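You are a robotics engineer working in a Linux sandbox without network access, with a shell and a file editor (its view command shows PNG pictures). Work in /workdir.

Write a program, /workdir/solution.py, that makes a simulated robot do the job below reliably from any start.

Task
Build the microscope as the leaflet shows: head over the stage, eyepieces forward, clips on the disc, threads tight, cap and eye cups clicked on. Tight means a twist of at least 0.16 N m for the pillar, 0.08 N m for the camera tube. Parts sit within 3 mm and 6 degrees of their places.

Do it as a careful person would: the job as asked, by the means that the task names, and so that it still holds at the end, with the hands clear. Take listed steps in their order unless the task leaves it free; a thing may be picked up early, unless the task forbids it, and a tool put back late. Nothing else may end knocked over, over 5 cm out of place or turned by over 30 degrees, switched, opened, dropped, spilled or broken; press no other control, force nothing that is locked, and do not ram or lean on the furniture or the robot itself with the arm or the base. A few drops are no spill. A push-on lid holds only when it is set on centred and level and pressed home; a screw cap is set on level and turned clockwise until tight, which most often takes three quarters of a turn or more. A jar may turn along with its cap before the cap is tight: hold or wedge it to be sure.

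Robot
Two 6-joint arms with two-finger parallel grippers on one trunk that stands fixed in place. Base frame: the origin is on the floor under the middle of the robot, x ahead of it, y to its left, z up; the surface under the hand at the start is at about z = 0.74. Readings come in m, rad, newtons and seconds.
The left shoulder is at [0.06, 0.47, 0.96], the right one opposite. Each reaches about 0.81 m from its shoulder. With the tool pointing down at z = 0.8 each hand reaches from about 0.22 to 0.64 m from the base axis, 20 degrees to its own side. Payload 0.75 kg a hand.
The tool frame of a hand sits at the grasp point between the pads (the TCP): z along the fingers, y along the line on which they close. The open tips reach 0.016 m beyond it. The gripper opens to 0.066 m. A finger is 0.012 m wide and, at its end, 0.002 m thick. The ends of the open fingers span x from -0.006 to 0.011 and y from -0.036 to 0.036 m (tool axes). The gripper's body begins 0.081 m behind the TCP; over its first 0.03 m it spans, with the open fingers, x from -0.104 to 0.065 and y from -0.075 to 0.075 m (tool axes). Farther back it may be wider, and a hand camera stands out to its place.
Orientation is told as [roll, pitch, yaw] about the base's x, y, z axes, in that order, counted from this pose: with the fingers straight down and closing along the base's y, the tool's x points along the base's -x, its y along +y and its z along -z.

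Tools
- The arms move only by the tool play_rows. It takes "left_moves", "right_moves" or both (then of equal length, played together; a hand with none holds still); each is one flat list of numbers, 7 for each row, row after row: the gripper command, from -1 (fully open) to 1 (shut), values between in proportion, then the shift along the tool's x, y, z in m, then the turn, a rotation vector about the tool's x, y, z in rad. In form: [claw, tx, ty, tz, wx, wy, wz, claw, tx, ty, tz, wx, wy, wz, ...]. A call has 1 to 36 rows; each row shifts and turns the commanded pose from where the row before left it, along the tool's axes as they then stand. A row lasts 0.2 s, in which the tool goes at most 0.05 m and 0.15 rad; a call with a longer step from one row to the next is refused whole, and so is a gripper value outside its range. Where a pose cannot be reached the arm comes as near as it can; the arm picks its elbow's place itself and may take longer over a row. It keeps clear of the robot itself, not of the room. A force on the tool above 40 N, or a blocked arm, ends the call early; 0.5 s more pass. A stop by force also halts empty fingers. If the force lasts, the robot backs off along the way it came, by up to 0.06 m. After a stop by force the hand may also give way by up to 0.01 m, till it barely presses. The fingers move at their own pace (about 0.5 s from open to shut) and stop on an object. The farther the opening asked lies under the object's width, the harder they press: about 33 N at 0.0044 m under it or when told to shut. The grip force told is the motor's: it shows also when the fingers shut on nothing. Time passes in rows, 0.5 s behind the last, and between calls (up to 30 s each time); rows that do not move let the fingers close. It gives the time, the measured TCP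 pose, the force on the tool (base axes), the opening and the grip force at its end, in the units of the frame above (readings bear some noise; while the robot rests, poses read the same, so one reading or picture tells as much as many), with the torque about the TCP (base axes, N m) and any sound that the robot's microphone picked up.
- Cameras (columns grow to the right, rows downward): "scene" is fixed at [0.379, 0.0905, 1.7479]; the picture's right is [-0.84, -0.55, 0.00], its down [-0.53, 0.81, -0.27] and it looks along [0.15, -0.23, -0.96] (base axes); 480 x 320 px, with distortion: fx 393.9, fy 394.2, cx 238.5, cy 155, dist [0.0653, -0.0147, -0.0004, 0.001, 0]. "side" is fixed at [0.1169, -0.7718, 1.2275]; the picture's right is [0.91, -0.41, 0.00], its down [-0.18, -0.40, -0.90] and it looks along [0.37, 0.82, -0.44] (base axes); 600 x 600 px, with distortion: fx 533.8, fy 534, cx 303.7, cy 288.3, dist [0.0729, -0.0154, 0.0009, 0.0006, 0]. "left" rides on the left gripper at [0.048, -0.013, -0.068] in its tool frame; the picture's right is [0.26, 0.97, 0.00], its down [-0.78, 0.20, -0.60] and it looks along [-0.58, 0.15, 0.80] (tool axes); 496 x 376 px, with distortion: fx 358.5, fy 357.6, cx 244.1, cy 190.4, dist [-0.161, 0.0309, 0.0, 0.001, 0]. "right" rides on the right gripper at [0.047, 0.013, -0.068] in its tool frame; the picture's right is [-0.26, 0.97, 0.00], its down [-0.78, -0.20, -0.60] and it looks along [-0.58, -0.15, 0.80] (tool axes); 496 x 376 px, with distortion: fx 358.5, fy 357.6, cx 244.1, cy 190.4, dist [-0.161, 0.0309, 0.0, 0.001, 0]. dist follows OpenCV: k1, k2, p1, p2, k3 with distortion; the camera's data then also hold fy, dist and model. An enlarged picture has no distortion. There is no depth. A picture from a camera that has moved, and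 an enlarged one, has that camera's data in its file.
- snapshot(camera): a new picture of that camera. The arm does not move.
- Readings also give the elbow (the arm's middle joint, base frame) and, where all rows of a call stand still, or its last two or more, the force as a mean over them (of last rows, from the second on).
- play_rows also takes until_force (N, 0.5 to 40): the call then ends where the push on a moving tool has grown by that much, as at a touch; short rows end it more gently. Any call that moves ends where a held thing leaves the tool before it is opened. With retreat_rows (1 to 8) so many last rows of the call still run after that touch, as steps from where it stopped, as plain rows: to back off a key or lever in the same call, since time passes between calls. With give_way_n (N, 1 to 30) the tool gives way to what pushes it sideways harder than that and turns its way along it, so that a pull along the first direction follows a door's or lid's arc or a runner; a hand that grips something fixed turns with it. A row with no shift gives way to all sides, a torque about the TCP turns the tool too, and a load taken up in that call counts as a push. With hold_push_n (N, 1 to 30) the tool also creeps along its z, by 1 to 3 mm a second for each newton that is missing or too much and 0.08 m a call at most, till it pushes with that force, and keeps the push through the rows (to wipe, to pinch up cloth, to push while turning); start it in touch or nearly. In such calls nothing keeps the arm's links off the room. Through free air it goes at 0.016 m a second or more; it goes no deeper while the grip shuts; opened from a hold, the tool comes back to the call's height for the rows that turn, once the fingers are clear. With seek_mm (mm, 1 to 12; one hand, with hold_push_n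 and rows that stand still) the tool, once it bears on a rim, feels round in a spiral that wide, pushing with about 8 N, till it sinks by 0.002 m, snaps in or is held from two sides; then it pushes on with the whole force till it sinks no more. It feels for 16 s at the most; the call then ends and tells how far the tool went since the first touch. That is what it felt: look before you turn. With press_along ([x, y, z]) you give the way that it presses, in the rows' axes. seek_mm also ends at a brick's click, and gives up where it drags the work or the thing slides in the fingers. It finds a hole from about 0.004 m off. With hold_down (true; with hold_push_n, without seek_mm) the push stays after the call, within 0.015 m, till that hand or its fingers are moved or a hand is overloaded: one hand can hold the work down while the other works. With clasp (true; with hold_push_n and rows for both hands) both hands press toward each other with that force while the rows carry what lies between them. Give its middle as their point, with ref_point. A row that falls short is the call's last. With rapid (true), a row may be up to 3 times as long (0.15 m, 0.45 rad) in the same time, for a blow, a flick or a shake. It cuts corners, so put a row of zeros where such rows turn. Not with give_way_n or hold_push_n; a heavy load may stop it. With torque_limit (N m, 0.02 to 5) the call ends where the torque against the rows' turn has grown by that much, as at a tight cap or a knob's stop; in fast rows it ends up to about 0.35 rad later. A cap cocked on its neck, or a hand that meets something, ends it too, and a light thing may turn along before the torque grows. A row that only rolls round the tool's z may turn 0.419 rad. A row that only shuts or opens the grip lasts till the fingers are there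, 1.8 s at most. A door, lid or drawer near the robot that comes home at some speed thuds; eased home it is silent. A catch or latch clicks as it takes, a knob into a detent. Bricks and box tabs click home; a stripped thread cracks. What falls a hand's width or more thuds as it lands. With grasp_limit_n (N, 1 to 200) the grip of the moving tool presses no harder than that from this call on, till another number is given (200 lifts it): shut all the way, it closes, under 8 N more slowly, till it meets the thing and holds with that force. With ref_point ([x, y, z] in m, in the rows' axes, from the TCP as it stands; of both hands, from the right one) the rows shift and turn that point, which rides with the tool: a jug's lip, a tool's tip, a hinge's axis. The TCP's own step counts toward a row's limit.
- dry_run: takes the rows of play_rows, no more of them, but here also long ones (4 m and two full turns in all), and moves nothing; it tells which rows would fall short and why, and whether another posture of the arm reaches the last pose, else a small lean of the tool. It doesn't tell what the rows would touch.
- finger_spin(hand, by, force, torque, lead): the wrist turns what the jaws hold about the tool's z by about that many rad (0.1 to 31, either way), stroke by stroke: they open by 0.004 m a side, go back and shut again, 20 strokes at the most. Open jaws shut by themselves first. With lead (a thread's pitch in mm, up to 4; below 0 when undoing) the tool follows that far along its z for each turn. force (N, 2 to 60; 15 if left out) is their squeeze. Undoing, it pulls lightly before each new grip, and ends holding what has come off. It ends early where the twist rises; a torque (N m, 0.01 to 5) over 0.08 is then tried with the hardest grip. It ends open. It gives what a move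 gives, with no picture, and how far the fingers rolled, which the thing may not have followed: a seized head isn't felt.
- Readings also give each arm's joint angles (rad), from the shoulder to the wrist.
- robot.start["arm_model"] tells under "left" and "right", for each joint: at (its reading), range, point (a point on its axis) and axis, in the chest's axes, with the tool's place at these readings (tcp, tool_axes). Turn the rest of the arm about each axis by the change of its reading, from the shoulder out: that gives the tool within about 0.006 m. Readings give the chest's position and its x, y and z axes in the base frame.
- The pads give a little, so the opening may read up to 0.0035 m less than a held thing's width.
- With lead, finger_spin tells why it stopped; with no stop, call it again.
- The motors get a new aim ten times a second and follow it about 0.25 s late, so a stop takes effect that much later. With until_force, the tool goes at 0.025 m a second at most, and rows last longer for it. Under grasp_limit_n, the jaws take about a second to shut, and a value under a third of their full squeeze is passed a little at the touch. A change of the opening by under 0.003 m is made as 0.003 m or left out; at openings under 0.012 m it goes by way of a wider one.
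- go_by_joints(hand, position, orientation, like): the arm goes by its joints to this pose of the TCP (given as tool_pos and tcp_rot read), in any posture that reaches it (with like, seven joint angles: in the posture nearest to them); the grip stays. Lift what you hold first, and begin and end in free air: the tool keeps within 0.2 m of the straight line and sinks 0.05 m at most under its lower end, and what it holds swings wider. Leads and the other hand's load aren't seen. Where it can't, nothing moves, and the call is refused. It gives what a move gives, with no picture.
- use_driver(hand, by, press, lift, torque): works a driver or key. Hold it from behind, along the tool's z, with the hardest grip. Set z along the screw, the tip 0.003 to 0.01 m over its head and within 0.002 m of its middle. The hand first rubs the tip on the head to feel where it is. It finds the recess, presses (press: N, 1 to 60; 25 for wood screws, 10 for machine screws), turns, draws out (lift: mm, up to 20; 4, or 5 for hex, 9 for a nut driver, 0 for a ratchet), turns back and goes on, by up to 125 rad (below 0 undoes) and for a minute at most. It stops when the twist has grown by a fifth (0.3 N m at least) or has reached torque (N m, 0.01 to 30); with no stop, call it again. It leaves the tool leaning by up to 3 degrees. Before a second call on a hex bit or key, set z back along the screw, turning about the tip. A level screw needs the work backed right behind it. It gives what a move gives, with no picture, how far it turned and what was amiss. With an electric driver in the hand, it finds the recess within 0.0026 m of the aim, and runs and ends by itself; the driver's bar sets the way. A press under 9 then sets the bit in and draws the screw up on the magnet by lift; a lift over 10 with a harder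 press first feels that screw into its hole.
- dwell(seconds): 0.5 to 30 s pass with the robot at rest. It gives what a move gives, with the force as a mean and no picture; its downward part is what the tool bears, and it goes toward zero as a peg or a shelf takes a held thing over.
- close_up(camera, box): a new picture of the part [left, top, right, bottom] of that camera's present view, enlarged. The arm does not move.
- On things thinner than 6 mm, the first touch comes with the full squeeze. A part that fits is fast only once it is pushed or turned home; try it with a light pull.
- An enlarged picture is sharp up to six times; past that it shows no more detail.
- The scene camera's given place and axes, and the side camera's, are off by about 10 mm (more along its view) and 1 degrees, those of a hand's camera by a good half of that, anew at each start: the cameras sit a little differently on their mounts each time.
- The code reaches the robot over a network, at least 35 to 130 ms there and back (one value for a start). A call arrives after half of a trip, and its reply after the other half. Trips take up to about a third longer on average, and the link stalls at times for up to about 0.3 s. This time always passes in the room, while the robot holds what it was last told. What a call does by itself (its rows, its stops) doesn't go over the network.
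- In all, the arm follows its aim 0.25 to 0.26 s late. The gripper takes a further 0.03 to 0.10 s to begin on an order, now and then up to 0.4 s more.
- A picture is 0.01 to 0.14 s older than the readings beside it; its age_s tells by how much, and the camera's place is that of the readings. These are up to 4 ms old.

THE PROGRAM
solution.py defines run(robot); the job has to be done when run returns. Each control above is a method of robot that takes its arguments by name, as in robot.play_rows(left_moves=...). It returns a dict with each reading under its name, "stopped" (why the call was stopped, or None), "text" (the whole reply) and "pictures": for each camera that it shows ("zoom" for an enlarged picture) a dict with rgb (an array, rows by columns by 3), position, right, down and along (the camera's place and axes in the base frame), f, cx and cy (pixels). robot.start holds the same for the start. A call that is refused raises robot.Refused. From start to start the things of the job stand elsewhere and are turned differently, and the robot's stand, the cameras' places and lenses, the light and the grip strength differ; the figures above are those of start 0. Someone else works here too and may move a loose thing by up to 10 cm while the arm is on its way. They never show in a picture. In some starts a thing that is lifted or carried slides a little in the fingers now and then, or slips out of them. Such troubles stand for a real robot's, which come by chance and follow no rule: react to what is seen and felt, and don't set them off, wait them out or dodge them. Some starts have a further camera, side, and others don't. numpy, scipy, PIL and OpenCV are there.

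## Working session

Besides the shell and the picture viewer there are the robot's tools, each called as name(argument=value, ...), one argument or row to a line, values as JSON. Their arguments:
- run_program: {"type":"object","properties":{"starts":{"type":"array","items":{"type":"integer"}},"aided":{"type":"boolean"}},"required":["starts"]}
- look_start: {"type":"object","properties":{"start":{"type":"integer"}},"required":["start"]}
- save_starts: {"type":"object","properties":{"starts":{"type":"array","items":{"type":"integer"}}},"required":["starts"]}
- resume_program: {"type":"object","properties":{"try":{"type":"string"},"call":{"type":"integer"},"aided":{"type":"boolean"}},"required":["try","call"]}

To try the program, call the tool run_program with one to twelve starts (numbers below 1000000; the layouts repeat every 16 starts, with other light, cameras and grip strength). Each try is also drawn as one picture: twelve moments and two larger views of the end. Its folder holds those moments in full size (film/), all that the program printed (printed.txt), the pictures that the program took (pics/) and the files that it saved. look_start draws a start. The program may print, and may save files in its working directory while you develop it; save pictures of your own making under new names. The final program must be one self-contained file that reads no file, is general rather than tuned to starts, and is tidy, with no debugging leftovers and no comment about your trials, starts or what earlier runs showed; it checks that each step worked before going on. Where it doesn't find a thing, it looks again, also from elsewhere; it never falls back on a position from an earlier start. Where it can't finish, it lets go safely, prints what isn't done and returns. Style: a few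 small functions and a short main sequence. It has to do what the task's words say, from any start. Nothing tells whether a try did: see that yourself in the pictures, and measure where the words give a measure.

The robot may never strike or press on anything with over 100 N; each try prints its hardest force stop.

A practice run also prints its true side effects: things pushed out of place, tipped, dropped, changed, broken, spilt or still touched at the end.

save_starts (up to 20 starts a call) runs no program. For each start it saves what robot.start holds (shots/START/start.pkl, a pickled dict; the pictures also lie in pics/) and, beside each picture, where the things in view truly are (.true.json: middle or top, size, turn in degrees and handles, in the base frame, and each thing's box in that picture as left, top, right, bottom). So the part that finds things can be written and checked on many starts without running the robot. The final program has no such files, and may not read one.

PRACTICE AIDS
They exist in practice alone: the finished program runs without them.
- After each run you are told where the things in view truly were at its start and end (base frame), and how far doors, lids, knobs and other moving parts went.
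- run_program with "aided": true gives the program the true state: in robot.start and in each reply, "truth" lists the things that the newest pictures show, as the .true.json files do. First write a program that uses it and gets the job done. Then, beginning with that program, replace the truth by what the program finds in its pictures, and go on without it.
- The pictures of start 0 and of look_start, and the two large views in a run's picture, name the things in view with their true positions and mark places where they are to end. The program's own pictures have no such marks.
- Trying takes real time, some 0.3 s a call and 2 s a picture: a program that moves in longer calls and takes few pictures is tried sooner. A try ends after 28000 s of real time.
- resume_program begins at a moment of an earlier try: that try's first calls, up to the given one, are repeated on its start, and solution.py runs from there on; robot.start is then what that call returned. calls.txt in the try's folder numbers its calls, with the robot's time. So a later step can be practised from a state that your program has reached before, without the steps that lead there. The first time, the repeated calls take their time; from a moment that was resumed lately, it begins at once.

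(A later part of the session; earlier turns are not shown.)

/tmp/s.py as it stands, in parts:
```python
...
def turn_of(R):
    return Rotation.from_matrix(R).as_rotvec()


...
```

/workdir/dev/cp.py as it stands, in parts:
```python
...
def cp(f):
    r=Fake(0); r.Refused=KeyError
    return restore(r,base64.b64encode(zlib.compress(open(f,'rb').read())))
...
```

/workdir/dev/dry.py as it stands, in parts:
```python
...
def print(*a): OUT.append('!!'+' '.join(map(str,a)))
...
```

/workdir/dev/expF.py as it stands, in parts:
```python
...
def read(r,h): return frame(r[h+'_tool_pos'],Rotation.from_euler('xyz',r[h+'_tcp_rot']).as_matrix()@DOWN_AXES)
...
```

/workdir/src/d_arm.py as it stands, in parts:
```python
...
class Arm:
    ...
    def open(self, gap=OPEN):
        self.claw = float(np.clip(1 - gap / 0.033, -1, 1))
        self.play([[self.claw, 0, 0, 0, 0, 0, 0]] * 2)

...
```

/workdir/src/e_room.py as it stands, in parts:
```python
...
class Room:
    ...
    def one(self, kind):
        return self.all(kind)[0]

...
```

```bash
cd /workdir; cat dev/cp.py | head -30; ls runs/058_start63 | head -20; cat dev/dry.py
```

```text
# load a checkpoint offline: exec(open('dev/cp.py').read()); room=cp('runs/..../cp_x.pkl')
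exec(open('/workdir/dev/cover.py').read().split("def setup")[0])
import builtins
print=builtins.print
def log(*a): builtins.print(*a)
def cp(f):
    r=Fake(0); r.Refused=KeyError
    return restore(r,base64.b64encode(zlib.compress(open(f,'rb').read())))
def views(r):
    out={}
    for d in records(glob.glob('/workdir/runs/%s*'%r)[0]+'/views.pkl'):
        T=d['T']; v=View(dict(position=T[:3,3],right=T[:3,0],down=T[:3,1],along=T[:3,2],f=d['f'],cx=d['c'][0],cy=d['c'][1],rgb=cv2.imdecode(d['rgb'],1))); v.saved=d['fits']; v.call=d['call']; out[d['id']]=v
    return out
def others_of(f): return [(fingers(2*abs(v[:,1]).min()) if k=='fingers' else SHAPES[k],T) for k,T,v in f[2]]
def records(f):
    f=open(f,'rb')
    while True:
        try: d=pickle.load(f)
        except EOFError: return
        yield from d if isinstance(d,list) else [d]
def load_view(f):
    d=pickle.load(open(f[:-4]+'.pkl','rb')); T=d['T']
    return View(dict(position=T[:3,3],right=T[:3,0],down=T[:3,1],along=T[:3,2],f=d['f'],cx=d['c'][0],cy=d['c'][1],rgb=cv2.imread(f)[:,:,::-1].copy())),d
calls.txt
cp_cal.pkl
film
film.png
log.txt
o0013.jpg
o0013.pkl
o0019.jpg
o0019.pkl
o0066.jpg
o0066.pkl
o0283.jpg
o0283.pkl
pics
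printed.txt
solution.py
trace.pkl
v000.jpg
v001.jpg
v002.jpg
# kinematic dry run of the whole job with perfect sensing: python dev/dry.py layouts...
exec(open('/workdir/dev/cover.py').read().split("def setup")[0])
import builtins
OUT=[]
def log(*a): pass
def print(*a): OUT.append('!!'+' '.join(map(str,a)))
def setup(n):
    room=Room(Fake(n)); tr={}; room.robot.Refused=KeyError
    for f in glob.glob('/workdir/shots/%d/pics/*.true.json'%n):
        j=json.load(open(f)); j=j if isinstance(j,list) else j.get('things',j.get('truth'))
        for t in j:
            if t['name'] in NAME: tr[(t['name'],tuple(t['centre']))]=t
    room.things=true_things(tr.values())
    if not room.all('rest'):
        e=sorted(room.all('eyepiece')+room.all('clip'),key=lambda t:t.T[1,3]); d=(e[-1].T-e[0].T)[:3,3]; room.things.append(Thing('rest',yawed((*e[0].T[:2,3],.74),np.arctan2(-d[0],d[1]))@frame((0,.079,0))))
    room.things=[t for t in room.things if t.kind not in('eyepiece','clip')]
    for k,p,h in HOLDERS['rest']: room.things.append(Thing(k,room.one('rest').T@yawed(p,h))); room.things[-1].join(room.one('rest'))
    room.one('pillar').join(room.one('foot')); room.one('camera').join(room.one('cradle'))
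    room.left_edge=max(.18,room.one('head').T[1,3]+.055); room.right_edge=min(t.T[1,3] for t in room.things)
    for a in room.arms: a.q=room.home(a); a.reading=a.aim=a.pose(); a.reply=dict(clock=n,stopped=None)
    return room
def setq(s,q):
    if q is None: raise Trouble('dry: out of reach')
    s.q=q; s.reading=s.aim=s.pose(); s.reply['clock']+=1
def follow(s,path,**k):
    if s.held is not None and MASS.get(s.held.kind,0)>.2:
        lean=max(np.degrees(np.arccos(min(1,(s.pose(q)@s.hold)[2,2]))) for q in path); ov=max([s.overload(b,s.held) for a,b in zip([s.q]+path,path) if b[1]<a[1]-1e-4]+[-9])
        if lean>12: OUT.append('lean%d'%lean)
        if ov>.45: OUT.append('raise%.2f'%ov)
    setq(s,path[-1]); return True
Arm.follow=follow
def feed(s,goal,point=None,short=0,pace=0): setq(s,s.joints(shifted(goal,-short*s.course[0]))); return short*s.course[0]
def drive(s,d,depth,force,goal=None,shakes=0):
    if force>=25: s.sounds+=1; return 0
    depth=min(depth,.002) if force==2 else depth-.001
    setq(s,s.joints(shifted(s.pose(),d*depth))); return depth
Arm.feed,Arm.drive,Arm.jump=feed,drive,lambda s,q:setq(s,q)
def _open(s,gap=OPEN): s.gap=gap
Arm.open=_open
Arm.shut=lambda s,force:None
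def close_on(arm,thing,grip):
    arm.gap=grip.width; DEV.k=getattr(DEV,'k',0)+1 if grip.force==200 else 0; arm.torque=np.array([0,0,1.*(DEV.k>15)]); arm.force=np.zeros(3)
def look(s): v=copy.copy(s.last_view); v.T=s.pose()@s.mount; return v
Arm.look=look
def locate(*a,**k): return 1
def check_hold(*a,**k): return 1
def offset(room,arm,step):
    if step.kind!='head': step.thing.T=step.place()
    return np.zeros(6)
_th=turn_head
def turn_head(room,arm,a,b): OUT.append('turn(%d,%d)'%(np.degrees(a),np.degrees(b))); _th(room,arm,a,b)
def review(room): return None
def find_all(room,t): pass
def plan(room,thing,goal):
    way,st=_plan(room,thing,goal); a=way.arm; qs=a.joints(thing.T@way.grasp),a.joints(st.rate(way)[1]@way.grasp)
    OUT.append(way_text(way).split()[0]+('f' if abs(qs[0][3])>1.8 else '')+('F' if abs(qs[1][3])>1.8 else '')+('(%.1f)'%st.rate(way)[0] if st is goal else '>')
      +('[ov %.1f %.1f]'%tuple(a.overload(q,thing) for q in qs) if max(a.overload(q,thing) for q in qs)>0 else '')+('@%d,%d'%tuple(1000*put(PADS,way.grasp)[[0,2]]+.5) if len(GRIPS[thing.kind].points)>1 else ''))
    return way,st
_haul=haul
def haul(room,arm,*a):
    T=arm.pose(); _haul(room,arm,*a); OUT.append('DRAG'*len(a)); OUT.append('haul%d/t%d(%.0f)'%(1e3*np.linalg.norm((arm.pose()-T)[:3,3]),np.degrees(np.arccos(-T[2,2])),1e3*room.clearance(arm,arm.q,load=put(arm.held.mesh.coarse,arm.hold)[arm.held.mesh.coarse[:,2]>.02])))
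def dry(n,only=None):
    room=setup(n); t0=time.time()
    for step in leaflet(room):
        OUT.append('| '+step.kind[:3]); DEV.k=0
        if only is None or step.kind in only:
            try: persist(room,step.name,carry_out,step); continue
            except Trouble as e: OUT.append('FAILED')
        for a in room.arms: a.held=None; a.gap=OPEN; setq(a,room.home(a))
        t=step.thing or next(t for t in room.all(step.kind) if not t.fitted); t.move_to(step.place()); t.join(step.target)
        if step.kind=='head': room.one('arm').move_to(room.one('pillar').T@frame((0,0,.099)))
        if OUT[-1]!='FAILED': OUT.pop()
    builtins.print(n,' '.join(OUT),'%.0fs'%(time.time()-t0),flush=True); OUT.clear()
if __name__=='__main__':
    only=[a for a in sys.argv[1:] if not a.isdigit()] or None
    for n in sys.argv[1:]:
        if n.isdigit(): dry(int(n),only)
```

```bash
cd /workdir; nproc; cat > /tmp/chk.py <<'E'
exec(open('/workdir/dev/cp.py').read())
room=cp('/workdir/runs/058_start63/cp_cal.pkl')
for k in ('base','pillar','collar','arm'): T=room.one(k).T; print(k,T[:3,3].round(3),np.degrees(turn_of(T[:3,:3])).round())
E
python /tmp/chk.py; (for l in 15 1 3 12; do timeout 500 python dev/dry.py $l & done; wait)
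```

```text
2
base [ 0.52 -0.08  0.74] [-0. -0. -0.]
pillar [ 0.59 -0.08  0.77] [   0.   -0. -130.]
collar [ 0.59 -0.08  0.85] [   0.   -0. -120.]
arm [ 0.59 -0.22  0.78] [-90.  -0.  -0.]
1 | dis R20^(1.0) | cli R20^(1.5) | cli R20^(0.9) | pil L50^>[ov 0.0 -0.8]@0,72 lean15 R50^(1.0)@0,72 | col R30^(3.2) | arm R45^(1.3) | cap R40^(1.3) | hea L15>[ov 1.3 -1.0]@12,70 raise1.22  haul60/t14(16) R20(1.0)[ov -0.0 0.2]@12,70 turn(-19,-36) | tub R40^(1.0) | cam R50^(0.9) | eye R10(0.7) | eye R0(0.6) | cup R30^(0.8) | cup R20^(0.7) 151s
12 | dis R30^(0.9) | cli R10(1.1) | cli R10^(0.8) | pil L60^>[ov 0.0 0.2]@0,120 R50^(0.8)@0,72 lean18 | col R30^(2.0) | arm R40^(1.3) | cap R30^(1.4) | hea L10^>[ov 1.0 -1.3]@12,70 raise0.89  haul50/t9(25) R15(0.7)[ov 0.4 -0.3]@12,70  haul20/t14(20) turn(-20,-19) | tub R30^(0.9) | cam R40^(0.8) | eye R10^(0.7) | eye R10^(0.6) | cup R30^(0.7) | cup R10^(0.6) 160s
3 | dis R30^(1.0) | cli L30^(1.3) | cli R20^(0.9) | pil L70^>[ov 1.1 -2.4]@0,120 R50^(1.0)@0,72 | col R30^(2.5) | arm R45^(1.3) | cap R30^(2.0) | hea L15>[ov 1.6 -1.0]@12,70 raise1.47  haul70/t14(16) R20(0.8)[ov -0.1 0.0]@12,70 turn(-19,-43) | tub R40^(1.0) | cam R50^(0.9) | eye R20^(0.9) | eye R0(0.7) | cup R30^(0.9) | cup R20^(0.7) 161s
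15 | dis R20^(1.0) | cli L30^(1.5) | cli R20^(0.9) | pil L60>[ov 1.1 -0.3]@0,150 R50^(0.9)@0,72 lean18 | col R40^(1.8) | arm R45^(1.4) lean18 | cap R30^(3.4) | hea DRAG haul80/t64(18) L10^>[ov 0.9 -0.4]@12,70 raise0.83  haul60/t10(23) R20(0.8)[ov -0.6 0.1]@12,70 turn(-19,-27) | tub R40^(1.0) | cam R50^(0.9) | eye R0(0.7) | eye R0(0.6) | cup R30^(0.7) | cup R0(0.6) 174s
```

```bash
cd /workdir; cat src/*.py > solution.py; rm -rf src_bak_059; cp -r src src_bak_059; python -c "import solution; print('ok')"; python -m pyflakes solution.py 2>/dev/null | head; grep -n "DEV\|truth\|open(" solution.py | grep -v "arm.open\|self.open\|def open" | head
```

```text
ok
```

run_program(
  starts=[66,67,68,69,70,71,72,73,74,75],
)

```text
start 66: the program ran to its end; ended at 1042 s after 633 calls; force stops 0; side effects: none; picture: runs/059_start66/film.png
truly, at the start (base frame, m): microscope base middle [0.555, 0.049, 0.759], turned -87.0 degrees; stage disc middle [0.246, 0.183, 0.744], turned -77.0 degrees; stage clip middle [0.38, 0.217, 0.759], turned 164.0 degrees; stage clip middle [0.368, 0.173, 0.759], turned 164.0 degrees; stop collar middle [0.264, 0.054, 0.747], turned -88.0 degrees; focus arm middle [0.51, -0.115, 0.766], turned -99.0 degrees; microscope head middle [0.603, 0.208, 0.8], turned -77.0 degrees; eyepiece middle [0.367, 0.113, 0.765], turned -106.0 degrees; eyepiece middle [0.351, 0.055, 0.765], turned -106.0 degrees; microscope camera middle [0.659, -0.112, 0.767], turned -71.0 degrees; pillar middle [0.74, 0.156, 0.837], turned -89.0 degrees; pillar cap middle [0.372, -0.144, 0.748], turned -69.0 degrees; eye cup middle [0.251, -0.154, 0.748], turned -62.0 degrees; eye cup middle [0.313, -0.091, 0.748], turned -84.0 degrees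; camera tube middle [0.321, -0.028, 0.762], turned -119.0 degrees; eyepiece rest middle [0.373, 0.132, 0.748], turned -106.0 degrees
truly, at the end (base frame, m): microscope base middle [0.559, 0.058, 0.759], turned -82.0 degrees; stage disc middle [0.532, 0.054, 0.766], turned 111.0 degrees; stage clip middle [0.537, 0.014, 0.774], turned 98.0 degrees; stage clip middle [0.526, 0.093, 0.774], turned -81.0 degrees; stop collar middle [0.264, 0.054, 0.747], turned -88.0 degrees; focus arm middle [0.51, -0.115, 0.766], turned -99.0 degrees; microscope head middle [0.603, 0.208, 0.8], turned -77.0 degrees; eyepiece middle [0.368, 0.112, 0.765], turned -107.0 degrees; eyepiece middle [0.351, 0.054, 0.765], turned -107.0 degrees; microscope camera middle [0.659, -0.112, 0.767], turned -71.0 degrees; pillar middle [0.63, 0.068, 0.856], turned -96.0 degrees; pillar cap middle [0.372, -0.144, 0.748], turned -69.0 degrees; eye cup middle [0.251, -0.154, 0.748], turned -62.0 degrees; eye cup middle [0.306, -0.098, 0.748], turned -89.0 degrees; camera tube middle [0.31, -0.028, 0.762], turned -126.0 degrees; main camera middle [0.508, 0.726, 0.754], turned -90.0 degrees
stop collar: the fingers did not get hold of the collar
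stop collar: the fingers did not get hold of the collar
stop collar: the fingers did not get hold of the collar
stop collar: the fingers did not get hold of the collar
stop collar: the fingers did not get hold of the collar
stop collar: the fingers did not get hold of the collar
Not finished: gave up at the stop collar. Only these steps are done: stage disc, left stage clip, right stage clip, pillar.

start 67: the program ran to its end; ended at 425 s after 253 calls; force stops 0; side effects: none; picture: runs/059_start67/film.png
truly, at the start (base frame, m): microscope base middle [0.508, -0.062, 0.759], turned -101.0 degrees; stage disc middle [0.287, 0.139, 0.744], turned -108.0 degrees; stage clip middle [0.328, 0.02, 0.759], turned 177.0 degrees; stage clip middle [0.326, -0.026, 0.759], turned 177.0 degrees; stop collar middle [0.26, -0.063, 0.747], turned -106.0 degrees; focus arm middle [0.534, -0.22, 0.766], turned -100.0 degrees; microscope head middle [0.537, 0.109, 0.8], turned -91.0 degrees; eyepiece middle [0.338, -0.085, 0.765], turned -93.0 degrees; eyepiece middle [0.335, -0.145, 0.765], turned -93.0 degrees; microscope camera middle [0.7, -0.177, 0.767], turned -55.0 degrees; pillar middle [0.717, 0.062, 0.837], turned -106.0 degrees; pillar cap middle [0.234, -0.138, 0.748], turned -85.0 degrees; eye cup middle [0.237, -0.234, 0.748], turned -80.0 degrees; eye cup middle [0.295, -0.246, 0.748], turned -91.0 degrees; camera tube middle [0.408, -0.259, 0.762], turned -84.0 degrees; eyepiece rest middle [0.34, -0.065, 0.748], turned -93.0 degrees
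truly, at the end (base frame, m): microscope base middle [0.508, -0.062, 0.759], turned -101.0 degrees; stage disc middle [0.481, -0.057, 0.766], turned -104.0 degrees; stage clip middle [0.328, 0.019, 0.759], turned 177.0 degrees; stage clip middle [0.492, -0.017, 0.774], turned -87.0 degrees; stop collar middle [0.26, -0.063, 0.747], turned -106.0 degrees; focus arm middle [0.534, -0.22, 0.766], turned -100.0 degrees; microscope head middle [0.537, 0.109, 0.8], turned -91.0 degrees; eyepiece middle [0.338, -0.085, 0.765], turned -93.0 degrees; eyepiece middle [0.335, -0.145, 0.765], turned -93.0 degrees; microscope camera middle [0.7, -0.177, 0.767], turned -55.0 degrees; pillar middle [0.717, 0.062, 0.837], turned -106.0 degrees; pillar cap middle [0.234, -0.138, 0.748], turned -85.0 degrees; eye cup middle [0.237, -0.234, 0.748], turned -80.0 degrees; eye cup middle [0.295, -0.246, 0.748], turned -91.0 degrees; camera tube middle [0.408, -0.259, 0.762], turned -84.0 degrees; pot lid middle [0.475, 0.75, 0.744], turned -90.0 degrees
left stage clip: a place is out of the left arm's reach
left stage clip: a place is out of the left arm's reach
left stage clip: a place is out of the left arm's reach
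left stage clip: a place is out of the left arm's reach
left stage clip: a place is out of the left arm's reach
left stage clip: a place is out of the left arm's reach
Not finished: gave up at the left stage clip. Only these steps are done: stage disc.

start 68: the program ran to its end; ended at 2237 s after 1503 calls; force stops 0; side effects: none; picture: runs/059_start68/film.png
truly, at the start (base frame, m): microscope base middle [0.507, -0.052, 0.759], turned -94.0 degrees; stage disc middle [0.266, 0.066, 0.744], turned -88.0 degrees; stage clip middle [0.339, 0.054, 0.759], turned 174.0 degrees; stage clip middle [0.335, 0.008, 0.759], turned 174.0 degrees; stop collar middle [0.266, -0.06, 0.747], turned -91.0 degrees; focus arm middle [0.532, -0.208, 0.766], turned -76.0 degrees; microscope head middle [0.523, 0.112, 0.8], turned -93.0 degrees; eyepiece middle [0.345, -0.051, 0.765], turned -96.0 degrees; eyepiece middle [0.339, -0.111, 0.765], turned -96.0 degrees; microscope camera middle [0.656, -0.223, 0.767], turned -93.0 degrees; pillar middle [0.661, 0.095, 0.837], turned -53.0 degrees; pillar cap middle [0.359, -0.184, 0.748], turned -83.0 degrees; eye cup middle [0.239, -0.165, 0.748], turned -67.0 degrees; eye cup middle [0.253, -0.246, 0.748], turned -98.0 degrees; camera tube middle [0.367, -0.259, 0.762], turned -97.0 degrees; eyepiece rest middle [0.347, -0.031, 0.748], turned -96.0 degrees
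truly, at the end (base frame, m): microscope base middle [0.509, -0.052, 0.759], turned -94.0 degrees; stage disc middle [0.481, -0.05, 0.766], turned -136.0 degrees; stage clip middle [0.479, -0.09, 0.774], turned 87.0 degrees; stage clip middle [0.484, -0.01, 0.774], turned -94.0 degrees; stop collar middle [0.581, -0.056, 0.859], turned 171.0 degrees; focus arm middle [0.525, -0.052, 0.891], turned -95.0 degrees; microscope head middle [0.47, -0.048, 0.895], turned -94.0 degrees; eyepiece middle [0.437, -0.016, 0.949], turned -40.0 degrees; eyepiece middle [0.433, -0.075, 0.949], turned -4.0 degrees; microscope camera middle [0.495, -0.05, 0.978], turned -66.0 degrees; pillar middle [0.581, -0.056, 0.856], turned -54.0 degrees; pillar cap middle [0.581, -0.056, 0.946], turned 140.0 degrees; eye cup middle [0.421, -0.074, 0.969], turned -128.0 degrees; eye cup middle [0.425, -0.015, 0.969], turned 158.0 degrees; camera tube middle [0.496, -0.05, 0.949], turned 138.0 degrees; pot lid middle [0.475, 0.75, 0.744], turned -90.0 degrees
right eyepiece: the eyepiece is not where it was
right eyepiece: the eyepiece is not where it was
The microscope is built.

start 69: the program ran to its end; ended at 2285 s after 1594 calls; force stops 0; side effects: none; picture: runs/059_start69/film.png
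truly, at the start (base frame, m): microscope base middle [0.553, -0.079, 0.759], turned -89.0 degrees; stage disc middle [0.267, 0.085, 0.744], turned -102.0 degrees; stage clip middle [0.327, 0.028, 0.759], turned -175.0 degrees; stage clip middle [0.332, -0.017, 0.759], turned -175.0 degrees; stop collar middle [0.236, -0.045, 0.747], turned -109.0 degrees; focus arm middle [0.562, -0.223, 0.766], turned -100.0 degrees; microscope head middle [0.459, 0.081, 0.8], turned -72.0 degrees; eyepiece middle [0.353, -0.074, 0.765], turned -85.0 degrees; eyepiece middle [0.358, -0.134, 0.765], turned -85.0 degrees; microscope camera middle [0.686, -0.232, 0.767], turned -87.0 degrees; pillar middle [0.659, 0.053, 0.837], turned -90.0 degrees; pillar cap middle [0.261, -0.137, 0.748], turned -79.0 degrees; eye cup middle [0.228, -0.203, 0.748], turned -93.0 degrees; eye cup middle [0.293, -0.22, 0.748], turned -70.0 degrees; camera tube middle [0.402, -0.25, 0.762], turned -75.0 degrees; eyepiece rest middle [0.351, -0.054, 0.748], turned -85.0 degrees
truly, at the end (base frame, m): microscope base middle [0.551, -0.078, 0.759], turned -89.0 degrees; stage disc middle [0.523, -0.079, 0.766], turned 140.0 degrees; stage clip middle [0.524, -0.119, 0.774], turned 91.0 degrees; stage clip middle [0.522, -0.039, 0.774], turned -90.0 degrees; stop collar middle [0.623, -0.077, 0.859], turned 139.0 degrees; focus arm middle [0.567, -0.077, 0.891], turned -90.0 degrees; microscope head middle [0.512, -0.078, 0.895], turned -88.0 degrees; eyepiece middle [0.477, -0.048, 0.948], turned -59.0 degrees; eyepiece middle [0.478, -0.108, 0.948], turned -77.0 degrees; microscope camera middle [0.538, -0.077, 0.978], turned -70.0 degrees; pillar middle [0.623, -0.077, 0.856], turned 152.0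 degrees; pillar cap middle [0.623, -0.077, 0.946], turned -149.0 degrees; eye cup middle [0.465, -0.049, 0.968], turned -161.0 degrees; eye cup middle [0.466, -0.109, 0.968], turned -49.0 degrees; camera tube middle [0.538, -0.077, 0.949], turned -134.0 degrees; pot lid middle [0.475, 0.75, 0.744], turned -90.0 degrees
pillar: the pillar did not get tight
stop collar: the collar is not where it was
focus arm: the arm slipped out of the fingers
The microscope is built.

start 70: the program ran to its end; ended at 2424 s after 1512 calls; force stops 0; side effects: none; picture: runs/059_start70/film.png
truly, at the start (base frame, m): microscope base middle [0.537, -0.032, 0.759], turned -93.0 degrees; stage disc middle [0.33, 0.13, 0.744], turned -80.0 degrees; stage clip middle [0.328, 0.056, 0.759], turned 177.0 degrees; stage clip middle [0.325, 0.01, 0.759], turned 177.0 degrees; stop collar middle [0.242, -0.044, 0.747], turned -101.0 degrees; focus arm middle [0.548, -0.248, 0.766], turned -90.0 degrees; microscope head middle [0.564, 0.115, 0.8], turned -90.0 degrees; eyepiece middle [0.338, -0.049, 0.765], turned -93.0 degrees; eyepiece middle [0.334, -0.109, 0.765], turned -93.0 degrees; microscope camera middle [0.669, -0.257, 0.767], turned -87.0 degrees; pillar middle [0.699, 0.088, 0.837], turned -93.0 degrees; pillar cap middle [0.231, 0.013, 0.748], turned -80.0 degrees; eye cup middle [0.25, -0.149, 0.748], turned -70.0 degrees; eye cup middle [0.253, -0.212, 0.748], turned -64.0 degrees; camera tube middle [0.408, -0.2, 0.762], turned -124.0 degrees; eyepiece rest middle [0.339, -0.029, 0.748], turned -93.0 degrees
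truly, at the end (base frame, m): microscope base middle [0.536, -0.033, 0.759], turned -94.0 degrees; stage disc middle [0.509, -0.031, 0.766], turned -98.0 degrees; stage clip middle [0.506, -0.071, 0.774], turned 87.0 degrees; stage clip middle [0.511, 0.009, 0.774], turned -93.0 degrees; stop collar middle [0.608, -0.037, 0.859], turned 142.0 degrees; focus arm middle [0.552, -0.034, 0.891], turned -93.0 degrees; microscope head middle [0.498, -0.031, 0.895], turned -93.0 degrees; eyepiece middle [0.464, 0.001, 0.949], turned -37.0 degrees; eyepiece middle [0.461, -0.059, 0.949], turned -80.0 degrees; microscope camera middle [0.523, -0.032, 0.978], turned -75.0 degrees; pillar middle [0.608, -0.037, 0.856], turned 99.0 degrees; pillar cap middle [0.608, -0.037, 0.946], turned 159.0 degrees; eye cup middle [0.452, 0.002, 0.969], turned -159.0 degrees; eye cup middle [0.449, -0.058, 0.968], turned -111.0 degrees; camera tube middle [0.523, -0.032, 0.949], turned 173.0 degrees; pot lid middle [0.475, 0.75, 0.744], turned -90.0 degrees
right eye cup: the cup does not hang right in the hand
right eye cup: the cup is not where it was
The microscope is built.

start 71: the program ran to its end; ended at 1987 s after 1411 calls; force stops 0; side effects: none; picture: runs/059_start71/film.png
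truly, at the start (base frame, m): microscope base middle [0.486, -0.08, 0.759], turned -91.0 degrees; stage disc middle [0.271, 0.138, 0.744], turned -119.0 degrees; stage clip middle [0.324, 0.03, 0.759], turned 180.0 degrees; stage clip middle [0.324, -0.016, 0.759], turned 180.0 degrees; stop collar middle [0.237, -0.048, 0.747], turned -93.0 degrees; focus arm middle [0.534, -0.235, 0.766], turned -93.0 degrees; microscope head middle [0.544, 0.064, 0.8], turned -84.0 degrees; eyepiece middle [0.34, -0.074, 0.765], turned -90.0 degrees; eyepiece middle [0.34, -0.134, 0.765], turned -90.0 degrees; microscope camera middle [0.678, -0.151, 0.767], turned -72.0 degrees; pillar middle [0.671, 0.012, 0.837], turned -106.0 degrees; pillar cap middle [0.225, -0.135, 0.748], turned -100.0 degrees; eye cup middle [0.233, -0.196, 0.748], turned -98.0 degrees; eye cup middle [0.33, -0.239, 0.748], turned -68.0 degrees; camera tube middle [0.416, -0.198, 0.762], turned -85.0 degrees; eyepiece rest middle [0.34, -0.054, 0.748], turned -90.0 degrees
truly, at the end (base frame, m): microscope base middle [0.487, -0.081, 0.759], turned -90.0 degrees; stage disc middle [0.459, -0.08, 0.766], turned -149.0 degrees; stage clip middle [0.459, -0.12, 0.774], turned 90.0 degrees; stage clip middle [0.46, -0.041, 0.774], turned -89.0 degrees; stop collar middle [0.559, -0.081, 0.859], turned 123.0 degrees; focus arm middle [0.503, -0.08, 0.891], turned -91.0 degrees; microscope head middle [0.447, -0.08, 0.895], turned -90.0 degrees; eyepiece middle [0.413, -0.05, 0.948], turned -77.0 degrees; eyepiece middle [0.412, -0.11, 0.948], turned -131.0 degrees; microscope camera middle [0.473, -0.08, 0.978], turned -132.0 degrees; pillar middle [0.559, -0.081, 0.856], turned -136.0 degrees;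 pillar cap middle [0.559, -0.081, 0.946], turned 126.0 degrees; eye cup middle [0.4, -0.05, 0.968], turned 70.0 degrees; eye cup middle [0.4, -0.11, 0.968], turned 28.0 degrees; camera tube middle [0.473, -0.08, 0.949], turned 140.0 degrees; pot lid middle [0.475, 0.75, 0.744], turned -90.0 degrees
stage disc: the disc is not where it was
The microscope is built.

start 72: the program ran to its end; ended at 2600 s after 1824 calls; force stops 0; side effects: none; picture: runs/059_start72/film.png
truly, at the start (base frame, m): microscope base middle [0.551, -0.048, 0.759], turned -82.0 degrees; stage disc middle [0.283, 0.117, 0.744], turned -61.0 degrees; stage clip middle [0.351, 0.002, 0.759], turned -178.0 degrees; stage clip middle [0.353, -0.044, 0.759], turned -178.0 degrees; stop collar middle [0.305, -0.122, 0.747], turned -83.0 degrees; focus arm middle [0.53, -0.219, 0.766], turned -77.0 degrees; microscope head middle [0.542, 0.112, 0.8], turned -86.0 degrees; eyepiece middle [0.371, -0.102, 0.765], turned -88.0 degrees; eyepiece middle [0.373, -0.162, 0.765], turned -88.0 degrees; microscope camera middle [0.654, -0.198, 0.767], turned -90.0 degrees; pillar middle [0.708, 0.123, 0.837], turned -92.0 degrees; pillar cap middle [0.248, -0.052, 0.748], turned -85.0 degrees; eye cup middle [0.25, -0.202, 0.748], turned -108.0 degrees; eye cup middle [0.324, -0.254, 0.748], turned -100.0 degrees; camera tube middle [0.398, -0.258, 0.762], turned -97.0 degrees; eyepiece rest middle [0.37, -0.082, 0.748], turned -88.0 degrees
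truly, at the end (base frame, m): microscope base middle [0.553, -0.048, 0.759], turned -81.0 degrees; stage disc middle [0.525, -0.053, 0.766], turned -161.0 degrees; stage clip middle [0.531, -0.092, 0.774], turned 99.0 degrees; stage clip middle [0.518, -0.013, 0.774], turned -83.0 degrees; stop collar middle [0.624, -0.037, 0.859], turned 15.0 degrees; focus arm middle [0.568, -0.046, 0.891], turned -81.0 degrees; microscope head middle [0.514, -0.055, 0.895], turned -80.0 degrees; eyepiece middle [0.475, -0.031, 0.949], turned -51.0 degrees; eyepiece middle [0.485, -0.09, 0.949], turned -81.0 degrees; microscope camera middle [0.54, -0.051, 0.978], turned -141.0 degrees; pillar middle [0.624, -0.037, 0.856], turned 130.0 degrees; pillar cap middle [0.623, -0.037, 0.946], turned -160.0 degrees; eye cup middle [0.473, -0.092, 0.969], turned 169.0 degrees; eye cup middle [0.463, -0.033, 0.969], turned 37.0 degrees; camera tube middle [0.54, -0.05, 0.949], turned -177.0 degrees; cleaner bottle middle [0.03, 0.845, 0.788], turned 0.0 degrees
pillar: the left arm was stopped on its way
stop collar: the collar slipped out of the fingers
camera tube: the tube did not get tight
The microscope is built.

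start 73: the program ran to its end; ended at 2571 s after 1768 calls; force stops 0; side effects: none; picture: runs/059_start73/film.png
truly, at the start (base frame, m): microscope base middle [0.543, -0.036, 0.759], turned -85.0 degrees; stage disc middle [0.282, 0.118, 0.744], turned -92.0 degrees; stage clip middle [0.35, 0.051, 0.759], turned -180.0 degrees; stage clip middle [0.35, 0.005, 0.759], turned -180.0 degrees; stop collar middle [0.236, -0.047, 0.747], turned -88.0 degrees; focus arm middle [0.511, -0.233, 0.766], turned -93.0 degrees; microscope head middle [0.581, 0.111, 0.8], turned -91.0 degrees; eyepiece middle [0.366, -0.053, 0.765], turned -90.0 degrees; eyepiece middle [0.366, -0.113, 0.765], turned -90.0 degrees; microscope camera middle [0.714, -0.235, 0.767], turned -79.0 degrees; pillar middle [0.729, 0.084, 0.837], turned -96.0 degrees; pillar cap middle [0.236, 0.012, 0.748], turned -106.0 degrees; eye cup middle [0.257, -0.251, 0.748], turned -92.0 degrees; eye cup middle [0.38, -0.181, 0.748], turned -102.0 degrees; camera tube middle [0.374, -0.238, 0.762], turned -87.0 degrees; eyepiece rest middle [0.366, -0.033, 0.748], turned -90.0 degrees
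truly, at the end (base frame, m): microscope base middle [0.544, -0.036, 0.759], turned -85.0 degrees; stage disc middle [0.517, -0.038, 0.766], turned -118.0 degrees; stage clip middle [0.52, -0.078, 0.774], turned 94.0 degrees; stage clip middle [0.513, 0.002, 0.774], turned -85.0 degrees; stop collar middle [0.616, -0.03, 0.859], turned -170.0 degrees; focus arm middle [0.56, -0.035, 0.891], turned -86.0 degrees; microscope head middle [0.506, -0.038, 0.895], turned -85.0 degrees; eyepiece middle [0.469, -0.011, 0.949], turned -72.0 degrees; eyepiece middle [0.473, -0.071, 0.949], turned -126.0 degrees; microscope camera middle [0.531, -0.036, 0.978], turned -102.0 degrees; pillar middle [0.616, -0.03, 0.856], turned 44.0 degrees; pillar cap middle [0.616, -0.03, 0.946], turned 139.0 degrees; eye cup middle [0.457, -0.012, 0.969], turned 69.0 degrees; eye cup middle [0.461, -0.071, 0.969], turned -56.0 degrees; camera tube middle [0.531, -0.036, 0.949], turned 38.0 degrees; pot lid middle [0.475, 0.75, 0.744], turned -90.0 degrees
The microscope is built.

start 74: the program ran to its end; ended at 2309 s after 1717 calls; force stops 0; side effects: none; picture: runs/059_start74/film.png
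truly, at the start (base frame, m): microscope base middle [0.557, -0.052, 0.759], turned -76.0 degrees; stage disc middle [0.266, 0.133, 0.744], turned -76.0 degrees; stage clip middle [0.349, 0.074, 0.759], turned -171.0 degrees; stage clip middle [0.356, 0.028, 0.759], turned -171.0 degrees; stop collar middle [0.376, -0.157, 0.747], turned -92.0 degrees; focus arm middle [0.542, -0.221, 0.766], turned -98.0 degrees; microscope head middle [0.574, 0.113, 0.8], turned -90.0 degrees; eyepiece middle [0.381, -0.026, 0.765], turned -81.0 degrees; eyepiece middle [0.39, -0.086, 0.765], turned -81.0 degrees; microscope camera middle [0.684, -0.228, 0.767], turned -108.0 degrees; pillar middle [0.705, 0.119, 0.837], turned -91.0 degrees; pillar cap middle [0.225, -0.096, 0.748], turned -93.0 degrees; eye cup middle [0.245, -0.182, 0.748], turned -76.0 degrees; eye cup middle [0.308, -0.16, 0.748], turned -77.0 degrees; camera tube middle [0.399, -0.219, 0.762], turned -91.0 degrees; eyepiece rest middle [0.378, -0.007, 0.748], turned -81.0 degrees
truly, at the end (base frame, m): microscope base middle [0.558, -0.051, 0.759], turned -76.0 degrees; stage disc middle [0.531, -0.058, 0.766], turned -121.0 degrees; stage clip middle [0.542, -0.097, 0.774], turned 103.0 degrees; stage clip middle [0.521, -0.02, 0.774], turned -76.0 degrees; stop collar middle [0.628, -0.033, 0.859], turned -114.0 degrees; focus arm middle [0.574, -0.047, 0.891], turned -76.0 degrees; microscope head middle [0.52, -0.061, 0.895], turned -76.0 degrees; eyepiece middle [0.479, -0.041, 0.949], turned -89.0 degrees; eyepiece middle [0.494, -0.099, 0.949], turned -104.0 degrees; microscope camera middle [0.544, -0.055, 0.978], turned -109.0 degrees; pillar middle [0.628, -0.034, 0.856], turned 136.0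 degrees; pillar cap middle [0.628, -0.034, 0.946], turned 162.0 degrees; eye cup middle [0.482, -0.102, 0.969], turned -151.0 degrees; eye cup middle [0.467, -0.044, 0.969], turned -61.0 degrees; camera tube middle [0.545, -0.055, 0.949], turned -125.0 degrees; pot lid middle [0.475, 0.75, 0.744], turned -90.0 degrees
The microscope is built.

start 75: the program ran to its end; ended at 381 s after 235 calls; force stops 0; side effects: none; picture: runs/059_start75/film.png
truly, at the start (base frame, m): microscope base middle [0.544, -0.055, 0.759], turned -71.0 degrees; stage disc middle [0.305, 0.078, 0.744], turned -121.0 degrees; stage clip middle [0.351, -0.002, 0.759], turned 174.0 degrees; stage clip middle [0.347, -0.047, 0.759], turned 174.0 degrees; stop collar middle [0.271, -0.054, 0.747], turned -69.0 degrees; focus arm middle [0.518, -0.235, 0.766], turned -85.0 degrees; microscope head middle [0.564, 0.115, 0.8], turned -90.0 degrees; eyepiece middle [0.356, -0.107, 0.765], turned -96.0 degrees; eyepiece middle [0.35, -0.166, 0.765], turned -96.0 degrees; microscope camera middle [0.704, -0.245, 0.767], turned -110.0 degrees; pillar middle [0.703, 0.114, 0.837], turned -88.0 degrees; pillar cap middle [0.258, -0.132, 0.748], turned -79.0 degrees; eye cup middle [0.243, -0.197, 0.748], turned -84.0 degrees; eye cup middle [0.309, -0.241, 0.748], turned -78.0 degrees; camera tube middle [0.394, -0.238, 0.762], turned -97.0 degrees; eyepiece rest middle [0.358, -0.087, 0.748], turned -96.0 degrees
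truly, at the end (base frame, m): microscope base middle [0.544, -0.055, 0.759], turned -71.0 degrees; stage disc middle [0.517, -0.064, 0.766], turned -162.0 degrees; stage clip middle [0.352, -0.002, 0.759], turned 174.0 degrees; stage clip middle [0.499, -0.027, 0.774], turned -90.0 degrees; stop collar middle [0.271, -0.054, 0.747], turned -69.0 degrees; focus arm middle [0.518, -0.235, 0.766], turned -85.0 degrees; microscope head middle [0.564, 0.115, 0.8], turned -90.0 degrees; eyepiece middle [0.356, -0.107, 0.765], turned -96.0 degrees; eyepiece middle [0.35, -0.167, 0.765], turned -96.0 degrees; microscope camera middle [0.704, -0.245, 0.767], turned -110.0 degrees; pillar middle [0.703, 0.114, 0.837], turned -88.0 degrees; pillar cap middle [0.258, -0.132, 0.748], turned -79.0 degrees; eye cup middle [0.243, -0.197, 0.748], turned -84.0 degrees; eye cup middle [0.309, -0.241, 0.748], turned -78.0 degrees; camera tube middle [0.394, -0.238, 0.762], turned -97.0 degrees; pot lid middle [0.475, 0.75, 0.744], turned -90.0 degrees
left stage clip: a place is out of the right arm's reach
left stage clip: a place is out of the right arm's reach
left stage clip: a place is out of the right arm's reach
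left stage clip: a place is out of the right arm's reach
left stage clip: a place is out of the right arm's reach
left stage clip: a place is out of the right arm's reach
Not finished: gave up at the left stage clip. Only these steps are done: stage disc.
```

```bash
cd /workdir; cat src/d_arm.py; cat dev/hp.py; tail -70 runs/059_start75/calls.txt | cut -c1-200
```

```text
# ---------------------------------------------------------------- one arm

STIFFNESS = np.array([200.0, 200.0, 500.0, 90.0, 140.0, 30.0])
LEARNING = np.array([0.15, 0.4, 0.25, 0.0, 0.1, 0.0])
OPEN = 0.066
MASS = {"pillar": 0.25, "arm": 0.35, "head": 0.55, "camera": 0.06, "eyepiece": 0.04}
LIFTABLE, SPARE = 12.0, 0.45


class Trouble(Exception):
    """A step did not come out as it should."""


class Arm:
    """Moves the true tool: it allows for the errors of the readings and for the friction in the joints."""

    def __init__(self, robot, name):
        self.robot, self.name, start = robot, name, robot.start
        self.shoulder = np.add(start["chest position"], start["arm_model"][name]["point"][1])
        self.mirror = np.array([-1, 1, 1, -1, 1, -1]) if name == "left" else np.ones(6)
        self.errors = np.zeros(18)
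        self.way = np.ones(6)
        self.lag = np.zeros((2, 6))
        self.claw, self.held, self.hold, self.course, self.sounds = -1.0, None, None, None, 0
        self.note(start)
        self.aim = self.reading
        self.picture_box = [0, 0, *start["pictures"][name]["rgb"].shape[1::-1]]
        self.last_view = View(start["pictures"][name])
        self.mount = self.given_mount = inv(self.reading) @ self.last_view.T

    def note(self, reply):
        get = lambda key: np.array(reply[f"{self.name}_{key}"])
        self.reading = frame(get("tool_pos"), Rotation.from_euler("xyz", get("tcp_rot")).as_matrix() @ DOWN_AXES)
        rough = get("joint angles")[[0, 1, 3, 4, 5, 6]] * self.mirror + [0, KINK, -KINK, 0, 0, 0]
        fine = inverse(self.shoulder, self.reading, rough)
        self.q = rough if fine is None or abs(fine - rough).max() > 0.006 else (fine + rough) / 2
        self.gap, self.force, self.torque = float(get("finger_gap")), get("ft_force"), get("torque")
        self.reply = reply
        self.sounds += "click" in reply["text"] or "snap" in reply["text"]

    def burden(self, q):
        """The moment of the held part's weight about each joint."""
        if self.held is None:
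            return np.zeros(6)
        T, axes, places = forward(self.shoulder, q)
        return -9.8 * MASS.get(self.held.kind, 0.02) * cross(axes, put(self.held.mesh.middle, T @ self.hold) - places)[:, 2]

    def overload(self, q, thing):
        """By how many N m the arm and this load outweigh what the shoulder can raise; it can still hold and lower more."""
        reach = np.hypot(*(forward(self.shoulder, q)[0][:2, 3] - self.shoulder[:2]))
        return weight(self.shoulder, q)[1] + 9.8 * reach * MASS.get(thing and thing.kind, 0) - LIFTABLE

    def bias(self, q, errors):
        return errors[:6] + np.r_[0, errors[[6, 7, 8, 8]], 0] * (weight(self.shoulder, q) + self.burden(q))

    def pose(self, q=None, errors=None):
        """Where the tool truly is at these joint readings."""
        q, errors = self.q if q is None else q, self.errors if errors is None else errors
        return moved(forward(self.shoulder + errors[9:12], q + self.bias(q, errors))[0], errors[12:])

    def joints(self, T):
        """The joint readings that put the tool at T, or None where it cannot be."""
        true = inverse(self.shoulder + self.errors[9:12], T @ inv(moved(np.eye(4), self.errors[12:])))
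        if true is None:
            return None
        q = true - self.bias(true - self.errors[:6], self.errors)
        return q if (q > LOW).all() and (q < HIGH).all() else None

    def posture(self, T):
        if (q := self.joints(T)) is None:
            raise Trouble(f"a place is out of the {self.name} arm's reach")
        return q

    def trail(self, q, way):
        """How far each joint rests from its command after moving this way."""
        own, burden = weight(self.shoulder, q), self.burden(q)
        middle = np.array([0, 0.16, 0.07, 0, 0, 0]) * abs(own)
        half = [0.07, 0, 0, 0.03, 0.08, 0.03] + np.array([0, 0.125, 0.055, 0, 0, 0]) * abs(own + burden)
        return np.radians(middle - way * half) + burden / STIFFNESS + np.where(way > 0, *self.lag)

    def send(self, commands, **options):
        """Plays rows through these commanded joint angles; tells whether they all ran."""
        rows, aim = [], self.aim
        for q in commands:
            step = twist(np.eye(4), inv(aim) @ forward(self.shoulder, q)[0])
            pieces = 1 + int(max(np.linalg.norm(step[:3]) / 0.048, np.linalg.norm(step[3:]) / 0.145))
            start = aim
            for k in range(1, pieces + 1):
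                goal = moved(start, step * k / pieces)
                rows.append([self.claw, *twist(np.eye(4), inv(aim) @ goal)])
                aim = goal
        return self.play(rows, **options)

    def play(self, rows, **options):
        for k in range(0, len(rows), 36):
            self.note(self.robot.play_rows(**{self.name + "_moves": np.ravel(rows[k:k + 36]).tolist()}, **options))
            if self.reply["stopped"]:
                self.aim = self.reading
                if self.held is not None and self.held.kind != "cup" and "left the tool" in self.reply["stopped"]:
                    raise self.loss()
                return False
            if "out of reach" in self.reply["text"]:
                self.jump(self.q)
                return False
            for row in rows[k:k + 36]:
                self.aim = moved(self.aim, row[1:])
        return True

    def loss(self):
        """Notes that the held part is gone."""
        part, self.held = self.held, None
        part.T, part.lost = frame([*(self.pose() @ self.hold)[:2, 3], TABLE]), True
        return Trouble(f"the {part.kind} slipped out of the fingers")

    def follow(self, path, learn=False, **options):
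        """Goes through these joint readings, taking up the joints' slack wherever one turns back."""
        commands, last = [], self.q
        for q in path:
            way = np.where(abs(q - last) > 0.0012, np.sign(q - last), self.way)
            if way[1] != self.way[1]:
                commands.append(last - self.trail(last, way))
            self.way, last = way, q
            commands.append(q - self.trail(q, way))
        done = self.send(commands, **options)
        if done and learn:
            self.lag[(self.way < 0).astype(int), np.arange(6)] += LEARNING * np.clip(self.q - last, -0.01, 0.01)
        return done

    def sweep(self, *stops):
        """Goes from stop to stop in joint space."""
        path, last = [], self.q
        for q in stops:
            length = np.linalg.norm(self.pose(q)[:3, 3] - self.pose(last)[:3, 3])
            toil = (last - q)[1] * (max(self.overload(last, self.held), self.overload(q, self.held)) > -0.8)
            count = 1 + int(max(abs(q - last).max() / 0.09, length / 0.035, toil / 0.012))
            path += list(np.linspace(last, q, count + 1)[1:])
            last = q
        if not self.follow(path, learn=True):
            raise Trouble(f"the {self.name} arm was stopped on its way")

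    def line(self, *goals, pace=0.012, **options):
        """Goes straight from tool pose to tool pose, by at most pace per row."""
        start, path = self.pose(), [self.q]
        for goal in goals:
            step = twist(np.eye(4), inv(start) @ goal)
            count = 1 + int(max(np.linalg.norm(step[:3]), 0.2 * np.linalg.norm(step[3:])) / pace)
            for k in range(1, count + 1):
                path.append(self.posture(moved(start, step * k / count)))
                if abs(path[-1] - path[-2]).max() > 2:
                    raise Trouble(f"the {self.name} wrist is at its end")
            start = goal
        return self.follow(path[1:], **options)

    def lift(self, height):
        """Raises the tool: straight up, or by the elbow alone where the shoulder cannot."""
        _, axes, places = forward(self.shoulder, self.q)
        way = np.cross(axes[2], places[4] - places[2]) if self.overload(self.q, self.held) > SPARE else UP
        self.line(shifted(self.pose(), height * way / way[2]), pace=0.005)

    def slant(self, goal, direction, slope=0.3):
        """Sets the course of a feed: a line to the goal, so slanted that waist, shoulder and elbow never have to turn back on it."""
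        waist, shoulder, elbow = np.linalg.inv(jacobian(self.shoulder, self.posture(goal)))[:3, :3]
        steer = np.array([waist, elbow, direction])
        sideways, rates = np.linalg.inv(steer)[:, :2], steer[:2] @ direction
        way = np.where(rates > [0, 0.2], 1, -1)
        most = rates[1] - shoulder @ direction / (shoulder @ sideways[:, 1]) if rates[1] > 0.2 else np.inf
        wanted = way * np.maximum(way * rates, slope / np.linalg.norm(sideways, axis=0))
        line = direction + sideways @ (np.minimum(wanted, [np.inf, abs(most) / 2]) - rates)
        self.course = line, steer, way, abs(most)
        return line

    def run_up(self, goal, direction, distance, slope=0.3):
        """Goes down the course to the start of a feed."""
        line = self.slant(goal, direction, slope)
        return self.line(*[shifted(goal, -d * line) for d in (distance + 0.01, distance)], pace=0.006, learn=True)

    def shift(self, step):
        return self.play([[self.claw, *(step @ self.aim[:3, :3]), 0, 0, 0]])

    def softness(self, direction):
        """How far the tool gives way for each newton."""
        return ((direction @ jacobian(self.shoulder, self.q)[:3]) ** 2 / STIFFNESS).sum()

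    def feed(self, goal, point=np.zeros(3), short=0.0, pace=0.001):
        """Steers a point of the tool down the course to its goal, or short of it, till it meets something; gives what it misses by."""
        line, steer, way, most = self.course
        lost, free, miss = 0.0, self.force, put(point, goal) - put(point, self.pose())
        while miss @ steer[2] > short + pace / 2 and lost < 0.004 + 6 * self.softness(steer[2]):
            left = miss @ steer[2]
            step, aside = np.clip(left / 4, pace, 4 * pace), miss - left * line
            wanted = step * line + 0.7 * aside / max(1, np.linalg.norm(aside) / 0.0035)
            turns = np.minimum(way * np.maximum(way * (steer[:2] @ wanted), 0), [np.inf, most * step])
            if not self.shift(wanted + np.clip(np.linalg.solve(steer, [*turns, step]) - wanted, -0.0025, 0.0025)):
                break
            miss = put(point, goal) - put(point, self.pose())
            gain = left - miss @ steer[2]
            lost = lost + step - gain if gain < 0.3 * step else 0.0
            if (free - self.force) @ steer[2] > 10:
                break
        if lost > 0.002 and not self.reply["stopped"]:
            self.shift(-lost * line)
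        return miss

    def drive(self, direction, depth, force, goal=None, enough=0.0):
        """Pushes ahead till it is that deep, clicks or bears this force, and shakes if that is not deep enough; gives how far it got."""
        start, heard = self.pose(), self.sounds
        offset, across = self.q - inverse(self.shoulder, self.aim, self.q), np.cross(direction, [0, 1, 0])
        got, push, step, stalls = 0.0, 0.0, 0.0015, 0
        while got < depth and stalls < 2 + 6 * (got < enough) and self.sounds == heard:
            guide = start if goal is None or got < 0.008 else shifted(goal, direction * ((start - goal)[:3, 3] @ direction))
            shake = min(0.002, 0.0005 * stalls) * (stalls > 1) * rot(2.4 * stalls * direction) @ across
            q = self.joints(shifted(guide, (got + step) * direction + shake))
            if q is None:
                break
            J = jacobian(self.shoulder, q)
            rates = np.linalg.solve(J, np.r_[direction + shake / 0.001, 0, 0, 0])
            edge, other = self.trail(q, np.sign(rates)), self.trail(q, -np.sign(rates))
            offset = np.where((abs(offset - edge) > 0.4 * abs(other - edge)) & (abs(rates) > 0.25), edge, offset)
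            if not self.send([q - offset + J[:3].T @ direction * push / STIFFNESS]):
                break
            gain = (self.pose() - start)[:3, 3] @ direction - got
            got += max(gain, 0)
            if gain < 0.4 * step:
                push, step, stalls = min(force, 1.3 * push + 1.5), 0.0015, stalls + (push >= force)
            else:
                push, stalls = max(0, push - gain / self.softness(direction)), 0
                step = np.clip(min(got, depth - got) / 4, 0.0015, 0.008)
        self.send([self.q - offset])
        self.way = np.where(offset > self.trail(self.q, np.zeros(6)), -1, 1)
        return got

    def jump(self, q):
        """Goes by the joints through free air, which also makes the commanded pose known."""
        T = forward(self.shoulder, q)[0]
        like = np.insert((q - [0, KINK, -KINK, 0, 0, 0]) * self.mirror, 2, 0)
        angles = Rotation.from_matrix(T[:3, :3] @ DOWN_AXES).as_euler("xyz")
        with contextlib.suppress(self.robot.Refused):
            self.note(self.robot.go_by_joints(hand=self.name, position=T[:3, 3].tolist(), orientation=angles.tolist(), like=like.tolist()))
            self.aim = T

    def open(self, gap=OPEN):
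        self.claw = float(np.clip(1 - gap / 0.033, -1, 1))
        self.play([[self.claw, 0, 0, 0, 0, 0, 0]] * 2)

    def shut(self, force):
        self.claw = 1.0
        self.play([[1, 0, 0, 0, 0, 0, 0]] * 6, grasp_limit_n=force)

    def look(self):
        """A picture from the hand, with the camera's true pose."""
        reply = self.robot.close_up(camera=self.name, box=self.picture_box)
        view = View(reply["pictures"]["zoom"])
        self.q = self.q + np.linalg.solve(jacobian(self.shoulder, self.q), twist(self.reading, view.T @ inv(self.given_mount)))
        self.reading, view.T = view.T @ inv(self.given_mount), self.pose() @ self.mount
        self.last_view = view
        return view
# hp.py run from to [cols width most] : hand pictures in a range of picture numbers
import sys,glob,json,os,subprocess,numpy as np
run=sys.argv[1]; a,b=int(sys.argv[2]),int(sys.argv[3]); cols,w,most=(sys.argv[4:]+['6','220','36'][len(sys.argv[4:]):])
num=lambda f:int(os.path.basename(f).split('_')[0])
fs=[f for f in sorted(glob.glob(run+'/pics/*_zoom.json'),key=num) if a<=num(f)<=b and json.load(open(f))['position'][2]<1.5]
print(len(fs),[num(f) for f in fs])
if len(fs)>int(most): fs=fs[-int(most):]
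subprocess.run(['python','dev/mont.py','m',cols,w,'r','g',*[f[:-4]+'png' for f in fs]])
166 278.6 s play_rows
167 279.6 s play_rows
168 280.4 s play_rows
169 281.2 s play_rows
170 282.3 s play_rows
171 284.6 s play_rows
172 284.8 s close_up
173 287.5 s play_rows
174 294.3 s play_rows
175 295.2 s go_by_joints
176 295.3 s close_up
177 295.5 s close_up
178 295.6 s close_up
179 295.7 s close_up
180 295.9 s close_up
181 296.0 s close_up
182 297.1 s close_up
183 303.8 s play_rows
184 303.9 s close_up
185 306.3 s play_rows
186 312.7 s play_rows
187 313.5 s go_by_joints
188 313.7 s close_up
189 313.8 s close_up
190 313.9 s close_up
191 314.1 s close_up
192 314.2 s close_up
193 314.4 s close_up
194 315.4 s close_up
195 320.8 s play_rows
196 321.0 s close_up
197 323.4 s play_rows
198 328.5 s play_rows
199 329.4 s go_by_joints
200 329.5 s close_up
201 329.6 s close_up
202 329.8 s close_up
203 329.9 s close_up
204 330.1 s close_up
205 330.2 s close_up
206 331.3 s close_up
207 336.9 s play_rows
208 337.1 s close_up
209 339.5 s play_rows
210 344.6 s play_rows
211 345.4 s go_by_joints
212 345.6 s close_up
213 345.7 s close_up
214 345.8 s close_up
215 346.0 s close_up
216 346.1 s close_up
217 346.2 s close_up
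218 347.3 s close_up
219 353.8 s play_rows
220 353.9 s close_up
221 356.4 s play_rows
222 362.7 s play_rows
223 363.6 s go_by_joints
224 363.7 s close_up
225 363.8 s close_up
226 364.0 s close_up
227 364.1 s close_up
228 364.3 s close_up
229 364.4 s close_up
230 365.4 s close_up
231 371.6 s play_rows
232 371.7 s close_up
233 374.3 s play_rows
234 380.0 s play_rows
235 380.9 s go_by_joints
```

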